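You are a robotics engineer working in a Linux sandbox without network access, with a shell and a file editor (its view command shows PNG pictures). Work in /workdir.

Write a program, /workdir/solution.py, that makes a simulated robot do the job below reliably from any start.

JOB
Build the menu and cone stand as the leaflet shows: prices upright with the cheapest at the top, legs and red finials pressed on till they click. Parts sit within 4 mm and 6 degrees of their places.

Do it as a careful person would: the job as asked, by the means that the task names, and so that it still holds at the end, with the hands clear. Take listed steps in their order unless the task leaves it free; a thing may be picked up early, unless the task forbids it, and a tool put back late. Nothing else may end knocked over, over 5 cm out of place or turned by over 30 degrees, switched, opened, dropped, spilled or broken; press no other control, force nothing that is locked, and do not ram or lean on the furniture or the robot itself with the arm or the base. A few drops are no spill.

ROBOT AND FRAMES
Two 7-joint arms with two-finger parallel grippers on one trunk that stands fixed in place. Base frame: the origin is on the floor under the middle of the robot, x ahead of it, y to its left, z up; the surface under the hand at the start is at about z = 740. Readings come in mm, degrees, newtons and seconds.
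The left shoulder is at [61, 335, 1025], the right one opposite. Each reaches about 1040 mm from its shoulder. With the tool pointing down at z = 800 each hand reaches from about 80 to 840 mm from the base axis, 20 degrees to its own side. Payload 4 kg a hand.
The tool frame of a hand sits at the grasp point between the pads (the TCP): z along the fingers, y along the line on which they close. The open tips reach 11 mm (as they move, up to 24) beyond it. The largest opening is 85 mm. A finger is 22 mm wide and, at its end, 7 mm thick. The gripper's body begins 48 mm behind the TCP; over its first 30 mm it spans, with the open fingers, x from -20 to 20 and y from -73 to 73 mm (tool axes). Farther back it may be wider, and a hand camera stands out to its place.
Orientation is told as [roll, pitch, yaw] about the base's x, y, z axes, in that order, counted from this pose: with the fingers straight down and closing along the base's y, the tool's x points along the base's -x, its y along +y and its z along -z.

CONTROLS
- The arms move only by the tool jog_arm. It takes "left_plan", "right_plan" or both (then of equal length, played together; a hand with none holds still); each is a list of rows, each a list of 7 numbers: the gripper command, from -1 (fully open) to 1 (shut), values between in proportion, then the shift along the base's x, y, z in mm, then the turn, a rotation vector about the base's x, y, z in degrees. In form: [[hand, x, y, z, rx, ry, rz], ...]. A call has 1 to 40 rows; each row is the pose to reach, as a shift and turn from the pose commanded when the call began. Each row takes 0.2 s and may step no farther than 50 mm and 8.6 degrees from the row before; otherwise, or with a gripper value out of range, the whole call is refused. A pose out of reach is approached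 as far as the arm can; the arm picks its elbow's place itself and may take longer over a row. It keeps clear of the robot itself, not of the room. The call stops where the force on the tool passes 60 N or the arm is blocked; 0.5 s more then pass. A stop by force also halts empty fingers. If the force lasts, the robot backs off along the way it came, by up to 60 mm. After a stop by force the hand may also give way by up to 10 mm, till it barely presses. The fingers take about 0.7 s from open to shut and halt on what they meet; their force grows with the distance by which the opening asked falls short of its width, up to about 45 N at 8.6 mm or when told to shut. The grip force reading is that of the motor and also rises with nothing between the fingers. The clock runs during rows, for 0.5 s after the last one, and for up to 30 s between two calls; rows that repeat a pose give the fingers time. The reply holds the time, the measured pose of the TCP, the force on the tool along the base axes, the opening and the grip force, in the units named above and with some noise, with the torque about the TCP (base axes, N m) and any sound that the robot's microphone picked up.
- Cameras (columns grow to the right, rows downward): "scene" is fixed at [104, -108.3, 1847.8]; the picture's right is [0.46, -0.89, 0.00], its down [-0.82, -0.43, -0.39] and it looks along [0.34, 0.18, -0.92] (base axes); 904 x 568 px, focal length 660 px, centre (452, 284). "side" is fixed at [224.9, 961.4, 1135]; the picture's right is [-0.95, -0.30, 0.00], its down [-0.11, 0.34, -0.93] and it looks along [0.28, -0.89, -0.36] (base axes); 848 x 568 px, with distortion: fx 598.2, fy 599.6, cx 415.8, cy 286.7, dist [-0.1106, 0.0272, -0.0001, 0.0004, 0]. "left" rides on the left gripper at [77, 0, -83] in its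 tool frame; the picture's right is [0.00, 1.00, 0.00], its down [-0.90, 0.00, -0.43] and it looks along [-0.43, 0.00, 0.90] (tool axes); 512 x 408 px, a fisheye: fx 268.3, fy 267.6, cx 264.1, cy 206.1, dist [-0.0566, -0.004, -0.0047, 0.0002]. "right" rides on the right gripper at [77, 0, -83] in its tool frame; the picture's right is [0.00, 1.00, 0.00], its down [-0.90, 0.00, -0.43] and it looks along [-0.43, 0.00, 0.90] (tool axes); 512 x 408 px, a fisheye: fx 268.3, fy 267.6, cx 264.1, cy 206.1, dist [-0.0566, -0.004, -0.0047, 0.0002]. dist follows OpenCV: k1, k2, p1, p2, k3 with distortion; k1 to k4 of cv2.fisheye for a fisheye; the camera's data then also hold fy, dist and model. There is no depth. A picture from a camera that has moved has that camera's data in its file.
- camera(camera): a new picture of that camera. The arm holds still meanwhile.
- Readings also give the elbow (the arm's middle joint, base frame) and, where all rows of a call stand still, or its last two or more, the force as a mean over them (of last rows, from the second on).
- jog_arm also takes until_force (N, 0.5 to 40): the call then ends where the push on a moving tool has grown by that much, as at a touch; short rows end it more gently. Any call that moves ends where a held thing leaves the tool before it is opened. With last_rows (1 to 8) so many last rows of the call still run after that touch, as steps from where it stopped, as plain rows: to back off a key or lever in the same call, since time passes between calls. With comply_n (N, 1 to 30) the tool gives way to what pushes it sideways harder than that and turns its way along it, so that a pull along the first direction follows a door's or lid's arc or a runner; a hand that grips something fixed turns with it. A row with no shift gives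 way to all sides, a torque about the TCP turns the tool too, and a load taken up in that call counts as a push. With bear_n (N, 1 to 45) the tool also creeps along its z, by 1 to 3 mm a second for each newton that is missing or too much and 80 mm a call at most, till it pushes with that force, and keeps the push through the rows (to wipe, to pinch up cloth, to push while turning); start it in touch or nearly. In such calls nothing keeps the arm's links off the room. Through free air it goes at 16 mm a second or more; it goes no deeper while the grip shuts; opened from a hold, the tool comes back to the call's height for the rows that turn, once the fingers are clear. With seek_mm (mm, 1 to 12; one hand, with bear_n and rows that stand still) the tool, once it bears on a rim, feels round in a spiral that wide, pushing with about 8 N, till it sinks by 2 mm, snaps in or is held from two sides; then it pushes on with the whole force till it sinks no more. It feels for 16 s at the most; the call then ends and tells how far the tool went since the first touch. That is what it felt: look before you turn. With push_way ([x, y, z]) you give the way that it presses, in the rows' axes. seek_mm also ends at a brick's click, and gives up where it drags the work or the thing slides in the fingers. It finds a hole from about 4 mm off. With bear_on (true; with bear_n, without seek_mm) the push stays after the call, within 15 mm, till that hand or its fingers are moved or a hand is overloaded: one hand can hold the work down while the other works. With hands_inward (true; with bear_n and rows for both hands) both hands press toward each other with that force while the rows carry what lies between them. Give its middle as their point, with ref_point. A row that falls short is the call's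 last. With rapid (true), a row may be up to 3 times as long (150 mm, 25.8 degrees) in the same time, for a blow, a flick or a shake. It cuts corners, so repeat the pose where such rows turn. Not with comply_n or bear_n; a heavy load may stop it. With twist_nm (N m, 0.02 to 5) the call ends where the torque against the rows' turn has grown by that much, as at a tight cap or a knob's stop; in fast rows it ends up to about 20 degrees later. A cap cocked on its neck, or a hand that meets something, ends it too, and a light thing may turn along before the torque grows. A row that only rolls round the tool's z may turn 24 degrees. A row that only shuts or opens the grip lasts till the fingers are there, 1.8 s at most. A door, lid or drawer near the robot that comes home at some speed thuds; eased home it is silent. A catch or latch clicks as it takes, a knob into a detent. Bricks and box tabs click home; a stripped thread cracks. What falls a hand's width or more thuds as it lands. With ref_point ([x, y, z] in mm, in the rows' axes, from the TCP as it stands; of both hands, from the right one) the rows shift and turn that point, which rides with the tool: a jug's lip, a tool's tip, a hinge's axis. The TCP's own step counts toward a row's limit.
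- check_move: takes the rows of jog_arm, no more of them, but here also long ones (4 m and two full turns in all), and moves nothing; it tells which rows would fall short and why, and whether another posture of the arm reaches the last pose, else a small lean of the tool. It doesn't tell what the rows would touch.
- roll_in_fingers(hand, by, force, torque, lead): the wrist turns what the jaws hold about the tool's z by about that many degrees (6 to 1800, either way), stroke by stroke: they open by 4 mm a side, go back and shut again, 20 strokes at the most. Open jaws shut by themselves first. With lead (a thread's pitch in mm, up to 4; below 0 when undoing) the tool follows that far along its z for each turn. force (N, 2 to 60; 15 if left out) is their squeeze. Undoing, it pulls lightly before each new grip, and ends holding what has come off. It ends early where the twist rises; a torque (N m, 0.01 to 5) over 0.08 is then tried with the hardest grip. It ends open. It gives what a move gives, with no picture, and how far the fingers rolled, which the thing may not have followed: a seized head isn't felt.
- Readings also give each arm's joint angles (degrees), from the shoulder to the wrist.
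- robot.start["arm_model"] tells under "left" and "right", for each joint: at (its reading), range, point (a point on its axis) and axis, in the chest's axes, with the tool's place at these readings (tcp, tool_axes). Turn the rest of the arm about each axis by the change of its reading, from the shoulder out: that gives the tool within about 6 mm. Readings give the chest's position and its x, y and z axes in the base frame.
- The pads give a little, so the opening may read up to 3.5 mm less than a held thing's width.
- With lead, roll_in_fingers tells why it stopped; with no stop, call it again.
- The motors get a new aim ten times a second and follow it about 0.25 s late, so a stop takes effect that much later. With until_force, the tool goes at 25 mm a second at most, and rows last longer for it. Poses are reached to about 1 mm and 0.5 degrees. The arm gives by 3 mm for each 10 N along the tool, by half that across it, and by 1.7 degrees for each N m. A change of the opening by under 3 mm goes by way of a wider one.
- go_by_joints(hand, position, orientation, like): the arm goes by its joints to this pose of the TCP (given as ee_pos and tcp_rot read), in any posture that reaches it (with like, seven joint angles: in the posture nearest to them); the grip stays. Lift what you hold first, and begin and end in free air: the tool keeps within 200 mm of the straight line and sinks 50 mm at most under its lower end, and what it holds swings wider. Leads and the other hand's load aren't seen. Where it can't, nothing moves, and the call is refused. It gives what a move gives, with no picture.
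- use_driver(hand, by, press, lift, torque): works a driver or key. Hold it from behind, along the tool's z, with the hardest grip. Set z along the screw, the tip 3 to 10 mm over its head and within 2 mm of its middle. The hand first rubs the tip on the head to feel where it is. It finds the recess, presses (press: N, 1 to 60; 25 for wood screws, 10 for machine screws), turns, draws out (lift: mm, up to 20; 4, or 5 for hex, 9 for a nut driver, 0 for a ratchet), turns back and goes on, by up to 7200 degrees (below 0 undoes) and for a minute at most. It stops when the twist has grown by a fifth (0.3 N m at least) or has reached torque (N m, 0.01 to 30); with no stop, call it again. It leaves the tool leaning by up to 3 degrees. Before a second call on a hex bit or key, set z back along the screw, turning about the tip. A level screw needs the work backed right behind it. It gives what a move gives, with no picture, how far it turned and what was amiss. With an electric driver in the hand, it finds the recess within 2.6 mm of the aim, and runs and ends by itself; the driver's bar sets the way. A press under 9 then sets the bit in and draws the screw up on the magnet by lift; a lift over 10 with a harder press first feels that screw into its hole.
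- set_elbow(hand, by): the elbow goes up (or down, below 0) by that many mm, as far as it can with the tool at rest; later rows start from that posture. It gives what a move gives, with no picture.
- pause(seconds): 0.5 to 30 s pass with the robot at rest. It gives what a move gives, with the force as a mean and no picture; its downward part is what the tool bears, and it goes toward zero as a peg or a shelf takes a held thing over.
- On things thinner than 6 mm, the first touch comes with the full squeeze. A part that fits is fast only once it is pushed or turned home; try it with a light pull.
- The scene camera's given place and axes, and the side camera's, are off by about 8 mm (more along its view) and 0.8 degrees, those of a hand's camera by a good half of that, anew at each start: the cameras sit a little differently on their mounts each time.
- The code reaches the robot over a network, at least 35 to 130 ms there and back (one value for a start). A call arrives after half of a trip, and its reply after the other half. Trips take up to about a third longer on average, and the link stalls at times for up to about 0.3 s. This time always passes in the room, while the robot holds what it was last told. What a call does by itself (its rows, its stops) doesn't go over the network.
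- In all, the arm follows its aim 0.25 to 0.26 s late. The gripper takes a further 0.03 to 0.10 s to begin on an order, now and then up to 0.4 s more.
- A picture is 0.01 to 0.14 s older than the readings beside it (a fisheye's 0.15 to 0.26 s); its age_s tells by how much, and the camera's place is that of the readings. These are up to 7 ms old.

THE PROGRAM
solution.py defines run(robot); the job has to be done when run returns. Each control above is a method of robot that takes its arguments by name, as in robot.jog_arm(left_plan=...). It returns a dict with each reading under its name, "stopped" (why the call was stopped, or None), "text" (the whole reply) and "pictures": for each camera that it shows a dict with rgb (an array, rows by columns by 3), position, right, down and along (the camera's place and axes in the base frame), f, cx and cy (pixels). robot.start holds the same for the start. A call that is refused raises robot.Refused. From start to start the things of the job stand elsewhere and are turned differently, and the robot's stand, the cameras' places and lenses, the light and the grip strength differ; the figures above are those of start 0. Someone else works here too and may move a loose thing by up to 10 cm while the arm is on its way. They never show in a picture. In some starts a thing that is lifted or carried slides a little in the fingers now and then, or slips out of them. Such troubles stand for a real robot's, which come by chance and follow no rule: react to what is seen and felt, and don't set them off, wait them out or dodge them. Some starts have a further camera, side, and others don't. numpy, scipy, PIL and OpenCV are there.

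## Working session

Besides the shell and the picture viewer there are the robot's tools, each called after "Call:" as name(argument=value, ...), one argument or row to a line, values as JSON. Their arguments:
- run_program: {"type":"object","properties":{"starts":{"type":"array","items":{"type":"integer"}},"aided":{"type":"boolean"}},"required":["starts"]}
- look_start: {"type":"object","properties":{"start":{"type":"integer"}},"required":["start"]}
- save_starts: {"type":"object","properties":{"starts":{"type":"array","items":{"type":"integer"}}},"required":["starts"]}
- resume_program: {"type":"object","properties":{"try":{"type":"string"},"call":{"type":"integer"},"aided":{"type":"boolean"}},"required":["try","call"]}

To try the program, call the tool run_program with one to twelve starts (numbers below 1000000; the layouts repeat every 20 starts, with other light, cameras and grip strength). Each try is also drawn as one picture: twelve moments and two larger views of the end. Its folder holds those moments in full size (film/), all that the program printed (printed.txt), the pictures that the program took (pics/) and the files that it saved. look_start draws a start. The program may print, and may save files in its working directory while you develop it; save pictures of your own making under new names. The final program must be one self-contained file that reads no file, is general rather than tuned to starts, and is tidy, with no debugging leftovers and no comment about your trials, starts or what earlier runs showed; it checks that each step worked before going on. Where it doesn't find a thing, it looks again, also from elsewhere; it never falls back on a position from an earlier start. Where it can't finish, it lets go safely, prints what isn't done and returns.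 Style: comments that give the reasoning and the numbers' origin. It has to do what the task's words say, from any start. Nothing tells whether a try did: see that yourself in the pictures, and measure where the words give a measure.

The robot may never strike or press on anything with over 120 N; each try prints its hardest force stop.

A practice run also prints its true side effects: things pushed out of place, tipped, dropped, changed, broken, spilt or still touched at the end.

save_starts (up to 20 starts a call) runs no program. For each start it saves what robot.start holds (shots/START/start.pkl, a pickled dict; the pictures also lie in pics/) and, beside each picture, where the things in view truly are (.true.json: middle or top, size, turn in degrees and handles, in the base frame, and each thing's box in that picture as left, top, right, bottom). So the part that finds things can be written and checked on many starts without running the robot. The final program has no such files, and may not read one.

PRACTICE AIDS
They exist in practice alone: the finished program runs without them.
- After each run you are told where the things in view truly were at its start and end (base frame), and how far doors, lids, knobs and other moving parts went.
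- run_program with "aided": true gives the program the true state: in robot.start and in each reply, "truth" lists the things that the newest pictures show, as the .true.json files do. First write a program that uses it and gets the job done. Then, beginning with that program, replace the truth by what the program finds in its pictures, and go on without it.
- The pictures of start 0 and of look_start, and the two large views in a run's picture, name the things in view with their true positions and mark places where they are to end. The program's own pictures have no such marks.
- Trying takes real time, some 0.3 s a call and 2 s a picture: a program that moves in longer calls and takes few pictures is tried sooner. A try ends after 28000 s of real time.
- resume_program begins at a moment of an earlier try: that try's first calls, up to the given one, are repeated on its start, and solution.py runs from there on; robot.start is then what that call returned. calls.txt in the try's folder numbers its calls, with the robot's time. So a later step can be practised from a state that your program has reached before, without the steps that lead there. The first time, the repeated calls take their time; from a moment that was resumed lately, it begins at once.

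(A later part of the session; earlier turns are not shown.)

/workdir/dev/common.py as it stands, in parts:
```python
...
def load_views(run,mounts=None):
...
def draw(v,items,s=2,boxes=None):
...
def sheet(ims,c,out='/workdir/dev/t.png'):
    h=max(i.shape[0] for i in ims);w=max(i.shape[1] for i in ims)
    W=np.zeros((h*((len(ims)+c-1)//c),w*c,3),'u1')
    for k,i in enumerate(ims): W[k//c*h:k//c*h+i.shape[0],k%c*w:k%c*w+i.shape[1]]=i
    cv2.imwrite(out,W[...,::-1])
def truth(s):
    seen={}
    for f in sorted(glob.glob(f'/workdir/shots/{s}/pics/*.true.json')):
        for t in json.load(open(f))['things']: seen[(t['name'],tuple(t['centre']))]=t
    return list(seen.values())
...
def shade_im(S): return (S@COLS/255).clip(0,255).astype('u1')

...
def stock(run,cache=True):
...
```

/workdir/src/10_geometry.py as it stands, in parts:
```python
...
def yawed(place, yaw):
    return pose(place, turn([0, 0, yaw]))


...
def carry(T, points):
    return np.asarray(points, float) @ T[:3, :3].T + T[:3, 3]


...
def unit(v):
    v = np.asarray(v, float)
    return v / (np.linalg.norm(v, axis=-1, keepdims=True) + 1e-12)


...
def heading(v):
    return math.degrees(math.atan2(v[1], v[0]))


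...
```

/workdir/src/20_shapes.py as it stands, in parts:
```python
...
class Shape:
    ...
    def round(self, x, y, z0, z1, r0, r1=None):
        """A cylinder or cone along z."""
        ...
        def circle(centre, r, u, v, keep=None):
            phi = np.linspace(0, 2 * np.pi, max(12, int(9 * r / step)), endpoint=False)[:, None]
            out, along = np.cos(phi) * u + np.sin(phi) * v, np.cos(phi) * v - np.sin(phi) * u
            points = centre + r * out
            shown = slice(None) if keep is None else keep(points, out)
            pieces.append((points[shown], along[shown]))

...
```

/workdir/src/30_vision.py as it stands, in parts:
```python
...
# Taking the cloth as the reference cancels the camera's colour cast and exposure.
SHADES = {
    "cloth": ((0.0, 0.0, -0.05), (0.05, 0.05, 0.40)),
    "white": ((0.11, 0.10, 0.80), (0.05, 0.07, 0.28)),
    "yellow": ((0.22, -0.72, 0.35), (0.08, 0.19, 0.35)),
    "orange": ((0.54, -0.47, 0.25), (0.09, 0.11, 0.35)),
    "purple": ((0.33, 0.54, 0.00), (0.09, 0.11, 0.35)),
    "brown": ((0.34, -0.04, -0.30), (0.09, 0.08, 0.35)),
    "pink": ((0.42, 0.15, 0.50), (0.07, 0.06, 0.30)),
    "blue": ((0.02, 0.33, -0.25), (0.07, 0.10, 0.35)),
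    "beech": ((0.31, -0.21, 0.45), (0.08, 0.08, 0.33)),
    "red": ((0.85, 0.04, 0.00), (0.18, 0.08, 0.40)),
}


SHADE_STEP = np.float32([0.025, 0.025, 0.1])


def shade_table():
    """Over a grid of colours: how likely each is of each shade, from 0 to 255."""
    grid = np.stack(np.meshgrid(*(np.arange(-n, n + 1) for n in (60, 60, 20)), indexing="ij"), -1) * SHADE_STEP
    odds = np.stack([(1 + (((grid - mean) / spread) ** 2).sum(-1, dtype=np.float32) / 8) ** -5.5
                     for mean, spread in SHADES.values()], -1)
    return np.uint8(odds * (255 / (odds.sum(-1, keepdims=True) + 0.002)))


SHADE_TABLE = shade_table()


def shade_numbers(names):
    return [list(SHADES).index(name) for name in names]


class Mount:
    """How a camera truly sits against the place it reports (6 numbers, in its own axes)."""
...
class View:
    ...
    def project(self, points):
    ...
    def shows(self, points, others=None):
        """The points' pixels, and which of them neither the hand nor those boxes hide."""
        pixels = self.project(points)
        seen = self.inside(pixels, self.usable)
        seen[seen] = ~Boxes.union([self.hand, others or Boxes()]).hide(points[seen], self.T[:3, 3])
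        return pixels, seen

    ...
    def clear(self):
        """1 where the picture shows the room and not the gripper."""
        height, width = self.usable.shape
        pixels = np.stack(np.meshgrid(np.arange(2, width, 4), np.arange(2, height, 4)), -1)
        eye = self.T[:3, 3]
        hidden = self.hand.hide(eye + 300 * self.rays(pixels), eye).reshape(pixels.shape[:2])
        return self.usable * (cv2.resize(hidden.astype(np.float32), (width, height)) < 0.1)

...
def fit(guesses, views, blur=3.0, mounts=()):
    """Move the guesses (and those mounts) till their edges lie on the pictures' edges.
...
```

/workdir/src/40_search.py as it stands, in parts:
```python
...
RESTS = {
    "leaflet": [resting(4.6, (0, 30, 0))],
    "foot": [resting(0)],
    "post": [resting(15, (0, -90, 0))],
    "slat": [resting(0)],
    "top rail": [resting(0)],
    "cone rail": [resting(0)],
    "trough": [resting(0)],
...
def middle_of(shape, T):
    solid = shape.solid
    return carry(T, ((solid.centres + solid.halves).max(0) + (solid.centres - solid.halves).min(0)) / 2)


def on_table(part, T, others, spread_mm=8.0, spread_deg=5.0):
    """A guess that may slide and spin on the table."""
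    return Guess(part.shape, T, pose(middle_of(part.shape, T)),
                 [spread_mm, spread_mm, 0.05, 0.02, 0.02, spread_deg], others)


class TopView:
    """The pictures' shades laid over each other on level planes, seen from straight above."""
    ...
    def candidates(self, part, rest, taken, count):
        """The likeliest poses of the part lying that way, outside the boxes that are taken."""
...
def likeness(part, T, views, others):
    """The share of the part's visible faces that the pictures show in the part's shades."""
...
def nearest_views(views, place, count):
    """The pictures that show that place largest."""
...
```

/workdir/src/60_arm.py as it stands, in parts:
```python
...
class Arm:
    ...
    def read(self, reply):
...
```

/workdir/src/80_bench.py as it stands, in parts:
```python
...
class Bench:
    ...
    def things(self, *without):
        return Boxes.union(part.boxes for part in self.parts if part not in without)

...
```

```bash
cd /workdir; cat > dev/t_stock.py <<'E'
exec(open('/workdir/dev/common.py').read())
marks={}
_s=search
def search(part,*a):
    T,m=_s(part,*a);marks[part.name]=min(m,marks.get(part.name,9));return T,m
for run in sys.argv[1:]:
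    marks.clear();t0=time.time();b=stock(run,False);tr=truth(int(run.split('start')[1])%20);bad=[]
    for p in b.parts:
        if p.T is None: bad.append(p.name+' none');continue
        c=middle_of(p.shape,p.T);x=min(tr,key=lambda x:np.linalg.norm(c-x['centre']))
        ok=np.linalg.norm(c-x['centre'])<4 and all(w in x['name'] for w in p.name.split())
        if p.kind=='foot':ok=ok and abs((heading(p.T[:3,0])-x['yaw']+180)%360-180)<2
        if p.kind=='post':ok=ok and p.T[1,2]>0
        if not ok and p.kind not in('leg','finial','leaflet'):bad.append((p.name,c.round()))
    L=b.parts[1].T
    print(run,bad,{k:round(m,2) for k,m in marks.items() if m<.25},'leaf',L[:2,3].round(),round(heading(L[:3,0])),b.table.reshape(-1,2).min(0),b.table.reshape(-1,2).max(0),round(time.time()-t0),flush=True)
E
export OMP_NUM_THREADS=1; python3 dev/t_stock.py 005_start0 006_start{7,8,19,1,13} 007_start2 > /tmp/a.txt 2>&1 & python3 dev/t_stock.py 007_start{3,4,6,9,12,15,16} > /tmp/b.txt 2>&1; wait; cat /tmp/a.txt /tmp/b.txt
cat > dev/t1.py <<'E'
exec(open('/workdir/dev/common.py').read())
ims=[]
for run in '005_start0 006_start7 006_start8 006_start19 006_start1 006_start13 007_start2 007_start3 007_start4 007_start6 007_start9 007_start12 007_start15 007_start16'.split():
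    b=stock(run);views,_=load_views(run,{**{a.side:a.mount for a in b.arms},'scene':Mount(10,1),'side':Mount(10,1)});views=[v for v in views if v.fisheye]
    for p in b.parts[10:16]:
        best=None
        for s in(1,-1):
            g=np.stack(np.meshgrid(np.arange(-98,98,.66)*s,[-6*s],np.arange(24,-2,-.66),indexing='ij'),-1)[:,0].transpose(1,0,2);P=carry(p.T,g)
            for v in views:
                px,seen=v.shows(P[::6,::12].reshape(-1,3),b.things(p));d=v.T[:3,3]-p.T[:3,3];q=seen.mean()**2*(unit(d)@p.T[:3,1]*-s)/np.linalg.norm(d)**1.5
                if best is None or q>best[0]:best=q,cv2.remap(v.rgb,v.project(P).astype('f4'),None,cv2.INTER_CUBIC)
        ims.append(best[1])
sheet(ims,6)
E
python3 dev/t1.py
```

```text
005_start0 [] {'foot': 0.19} leaf [704. 312.] -2 [ 250. -574.] [952. 626.] 35
006_start7 [] {'foot': 0.18, 'orange slat': 0.17} leaf [666. 223.] -1 [ 199. -670.] [901. 527.] 35
006_start8 [] {'foot': 0.16} leaf [826. 319.] 0 [ 349. -571.] [1048.  632.] 35
006_start19 [] {} leaf [748. 180.] 3 [ 301. -721.] [1000.  476.] 33
006_start1 [] {} leaf [776.  53.] 9 [ 349. -760.] [1051.  428.] 39
006_start13 [] {} leaf [794.  79.] 2 [ 349. -760.] [1048.  425.] 32
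007_start2 [] {'foot': 0.17} leaf [775. 187.] -2 [ 349. -670.] [1051.  527.] 23
007_start3 [] {} leaf [669. 340.] -9 [ 250. -622.] [949. 575.] 37
007_start4 [] {} leaf [691. 207.] 4 [ 250. -670.] [949. 527.] 38
007_start6 [] {'leg': 0.22} leaf [662. 290.] -6 [ 199. -622.] [898. 575.] 32
007_start9 [] {'foot': 0.22} leaf [721. 174.] -3 [ 250. -670.] [949. 527.] 34
007_start12 [] {} leaf [643. 256.] -6 [ 199. -673.] [901. 527.] 34
007_start15 ['brown slat none'] {'brown slat': 0.09} leaf [656. 162.] -7 [ 199. -760.] [901. 428.] 30
007_start16 [] {} leaf [842. 125.] 2 [ 400. -721.] [1087.  479.] 20Traceback (most recent call last):
  File "/workdir/dev/t1.py", line 8, in <module>
    g=np.stack(np.meshgrid(np.arange(-98,98,.66)*s,[-6*s],np.arange(24,-2,-.66),indexing='ij'),-1)[:,0].transpose(1,0,2);P=carry(p.T,g)
                                                                                                                           ~~~~~^^^^^^^
  File "/workdir/src/10_geometry.py", line 47, in carry
    return np.asarray(points, float) @ T[:3, :3].T + T[:3, 3]
                                       ~^^^^^^^^
TypeError: 'NoneType' object is not subscriptable
```

View /workdir/dev/t.png

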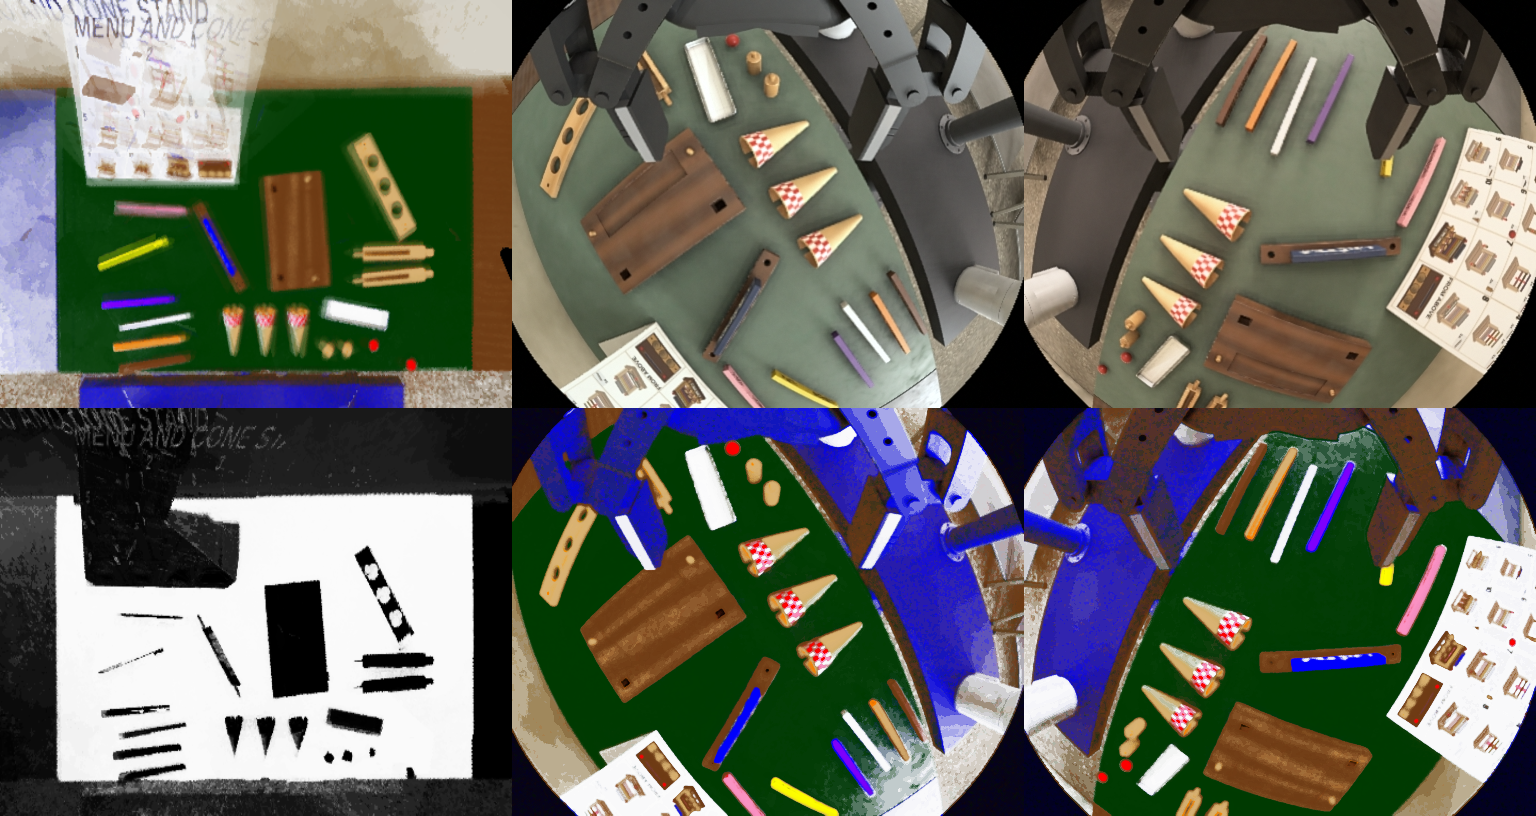

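```bash
cd /workdir; cat > dev/t1.py <<'E'
exec(open('/workdir/dev/common.py').read())
ims=[];data={}
RUNS='005_start0 006_start7 006_start8 006_start19 006_start1 006_start13 007_start2 007_start3 007_start4 007_start6 007_start9 007_start12 007_start15 007_start16'.split()
for run in RUNS:
    b=stock(run);views,_=load_views(run,{**{a.side:a.mount for a in b.arms},'scene':Mount(10,1),'side':Mount(10,1)});views=[v for v in views if v.fisheye and v.call]
    if b.parts[11].T is None: b.parts[11].T=yawed((318,158,740),-91)
    for v in views:
        v.shades;cl=v.mount.cloth
        for p in b.parts:
            if p.kind in('leaflet','post','cone'):continue
            P={'slat':[(x,y,22) for x in range(-85,86,10) for y in(-2,2)],'foot':[(x,y,33) for x in range(-80,81,20) for y in(0,20,60)],'top rail':[(x,0,55.8) for x in range(-60,61,6)],'cone rail':[(x,y,15) for x in(-100,-34,34,100) for y in(-20,-10,0,10,20)],'trough':[(x,y,2) for x in range(-60,61,15) for y in(-8,0,8)],'leg':[(7*math.cos(a),7*math.sin(a),49) for a in range(12)],'finial':[(5*math.cos(a),5*math.sin(a),20) for a in range(12)]}[p.kind]
            P=carry(p.T,P);px,seen=v.shows(P,b.things(p))
            if unit(v.T[:3,3]-P.mean(0))[2]<.8 or seen.sum()<8:continue
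            u,w=np.rint(px[seen]).astype(int).T;L=np.log(cv2.GaussianBlur(v.rgb.astype('f4'),(0,0),.6)[w,u]+8)
            data.setdefault(p.name,[]).append([*(np.median(np.c_[L[:,0]-L[:,1],L[:,2]-L[:,1],L.mean(1)],0)-cl),*cl,RUNS.index(run)])
    for p in b.parts[10:16]:
        best=None
        for s in(1,-1):
            g=np.stack(np.meshgrid(np.arange(-98,98,.66)*s,[-6*s],np.arange(24,-2,-.66),indexing='ij'),-1)[:,0].transpose(1,0,2);P=carry(p.T,g)
            for v in views:
                px,seen=v.shows(P[::6,::12].reshape(-1,3),b.things(p));d=v.T[:3,3]-p.T[:3,3];q=seen.mean()**2*(unit(d)@p.T[:3,1]*-s)/np.linalg.norm(d)**1.5
                if best is None or q>best[0]:best=q,cv2.remap(v.rgb,v.project(P).astype('f4'),None,cv2.INTER_CUBIC)
        ims.append(best[1])
pickle.dump(data,open('dev/shade_data.pkl','wb'))
plot=np.full((560,1782,3),255,'u1')
cs={'pink slat':(255,100,200),'brown slat':(110,60,20),'purple slat':(128,0,255),'orange slat':(255,128,0),'yellow slat':(200,200,0),'white slat':(150,150,150),'foot':(60,30,0),'top rail':(0,0,255),'cone rail':(200,170,110),'trough':(0,200,200),'leg':(0,160,0),'finial':(255,0,0)}
for k,d in data.items():
    d=np.array(d);print(k,d[:,:3].mean(0),d[:,:3].std(0),d[:,:3].min(0),d[:,:3].max(0))
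    for r in d:
        cv2.circle(plot,(int(60+r[0]*450),int(220-r[1]*300)),2,cs[k],-1);cv2.circle(plot,(int(660+r[0]*450),int(330-r[2]*230)),2,cs[k],-1);cv2.circle(plot,(int(1520+r[1]*280),int(330-r[2]*230)),2,cs[k],-1)
for x,y in((60,220),(660,330),(1520,330)):cv2.drawMarker(plot,(x,y),(0,0,0))
print(np.array(data['foot'])[:,3:6].min(0),np.array(data['foot'])[:,3:6].max(0))
sheet(ims,6);a=cv2.imread('dev/t.png');cv2.imwrite('dev/t.png',np.concatenate([a[:,:1782],plot[...,::-1]]))
E
python3 dev/t1.py
```

```text
foot [ 0.36 -0.09 -0.07] [0.02 0.03 0.06] [ 0.29 -0.14 -0.18] [0.4  0.01 0.15]
top rail [ 0.04  0.31 -0.1 ] [0.01 0.02 0.09] [ 0.02  0.25 -0.27] [0.06 0.35 0.22]
yellow slat [ 0.23 -0.73  0.5 ] [0.04 0.09 0.07] [ 0.07 -0.83  0.34] [ 0.26 -0.41  0.68]
leg [ 0.34 -0.22  0.36] [0.02 0.02 0.07] [ 0.29 -0.26  0.21] [ 0.38 -0.18  0.55]
trough [0.11 0.1  0.82] [0.01 0.02 0.12] [0.08 0.03 0.47] [0.14 0.15 1.06]
finial [0.89 0.04 0.15] [0.03 0.01 0.07] [0.82 0.01 0.03] [0.97 0.06 0.33]
cone rail [ 0.33 -0.25  0.42] [0.01 0.01 0.04] [ 0.31 -0.27  0.32] [ 0.35 -0.22  0.48]
brown slat [ 0.35 -0.03 -0.01] [0.03 0.03 0.08] [ 0.29 -0.09 -0.22] [0.42 0.03 0.22]
pink slat [0.42 0.15 0.64] [0.04 0.01 0.06] [0.26 0.13 0.54] [0.47 0.18 0.77]
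purple slat [0.34 0.56 0.17] [0.02 0.03 0.07] [0.29 0.48 0.  ] [0.39 0.61 0.33]
white slat [0.12 0.08 0.88] [0.02 0.03 0.06] [0.03 0.06 0.72] [0.17 0.19 1.01]
orange slat [ 0.51 -0.44  0.38] [0.04 0.06 0.07] [ 0.38 -0.54  0.24] [ 0.56 -0.26  0.6 ]
[-0.18 -0.21  4.25] [-0.02 -0.03  4.85]
```

View /workdir/dev/t.png

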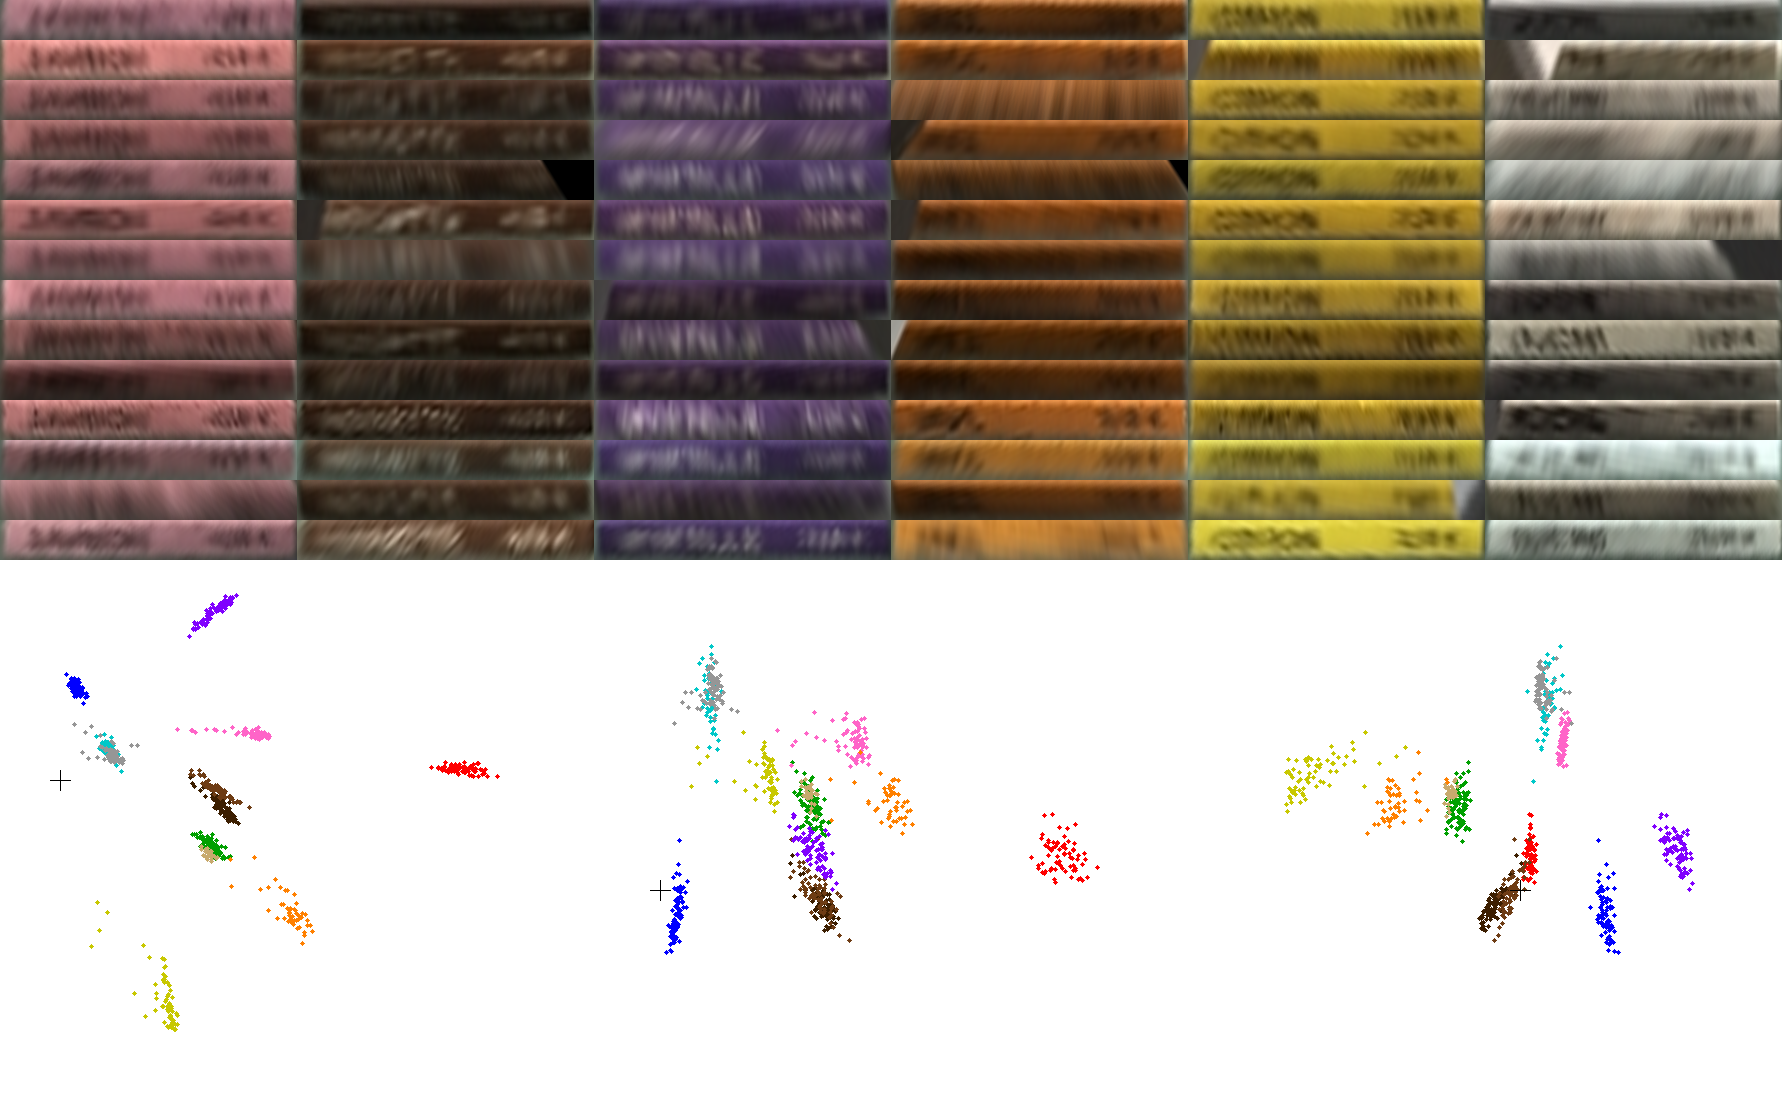

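```bash
cd /workdir; python3 - <<'E'
p='src/30_vision.py';s=open(p).read()
a=s.index('SHADES = {');b=s.index('def shade_numbers')
s=s[:a]+'''SHADES = {
    "cloth": ((0.0, 0.0, -0.05), (0.05, 0.05, 0.40)),
    "white": ((0.11, 0.09, 0.80), (0.05, 0.06, 0.28)),
    "yellow": ((0.22, -0.72, 0.45), (0.08, 0.15, 0.30)),
    "orange": ((0.52, -0.45, 0.30), (0.07, 0.09, 0.30)),
    "purple": ((0.34, 0.55, 0.10), (0.08, 0.10, 0.35)),
    "brown": ((0.35, -0.05, -0.15), (0.07, 0.07, 0.30)),
    "pink": ((0.42, 0.15, 0.60), (0.07, 0.05, 0.28)),
    "blue": ((0.04, 0.31, -0.15), (0.06, 0.08, 0.35)),
    "beech": ((0.32, -0.22, 0.42), (0.06, 0.06, 0.26)),
    "red": ((0.87, 0.04, 0.10), (0.16, 0.07, 0.40)),
}
SHADE_STEP = np.float32([0.025, 0.025, 0.1])


def shade_table():
    """Over a grid of colours: how likely each is of each shade, from 0 to 255.

    A face turned from the light is much darker than the top, and there as in glare the hue pales.
    """
    grid = np.stack(np.meshgrid(*(np.arange(-n, n + 1) for n in (60, 60, 20)), indexing="ij"), -1) * SHADE_STEP
    odds = np.zeros(grid.shape[:3] + (len(SHADES),), np.float32)
    for i, ((red, blue, light), spread) in enumerate(SHADES.values()):
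        for share, hue, lighter in ((1, 1, 0), (0.3, 0.85, -0.8), (0.12, 0.72, 0.2)):
            off = (grid - np.float32([hue * red, hue * blue, light + lighter])) / np.float32(spread)
            odds[..., i] += share * (1 + (off ** 2).sum(-1) / 8) ** -5.5
    return np.uint8(odds * (255 / (odds.sum(-1, keepdims=True) + 0.002)))


SHADE_TABLE = shade_table()


'''+s[b:]
open(p,'w').write(s)
E
cat > dev/t1.py <<'E'
exec(open('/workdir/dev/common.py').read())
run='007_start15';b=stock(run);views,_=load_views(run,{**{a.side:a.mount for a in b.arms},'scene':Mount(10,1),'side':Mount(10,1)});views=[v for v in views if v.fisheye and v.call]
p=b.parts[11];top=TopView(views);o=b.things(p)
for sc,T in top.candidates(p,RESTS['slat'][0],o,3):
    vs=nearest_views(views,T[:3,3],3);g=on_table(p,T,o);fit([g],vs,4);print(sc,g.T[:3,3],g.support,g.count,likeness(p,g.T,vs,o))
    break
sheet([draw(v,[g],1) for v in vs]+[shade_im(v.shades)[::-1,::-1] for v in vs],3)
E
python3 dev/t1.py
```

```text
0.8290796279907227 [329.78 161.01 740.  ] 0.609126091003418 114 0.14927586876334692
```

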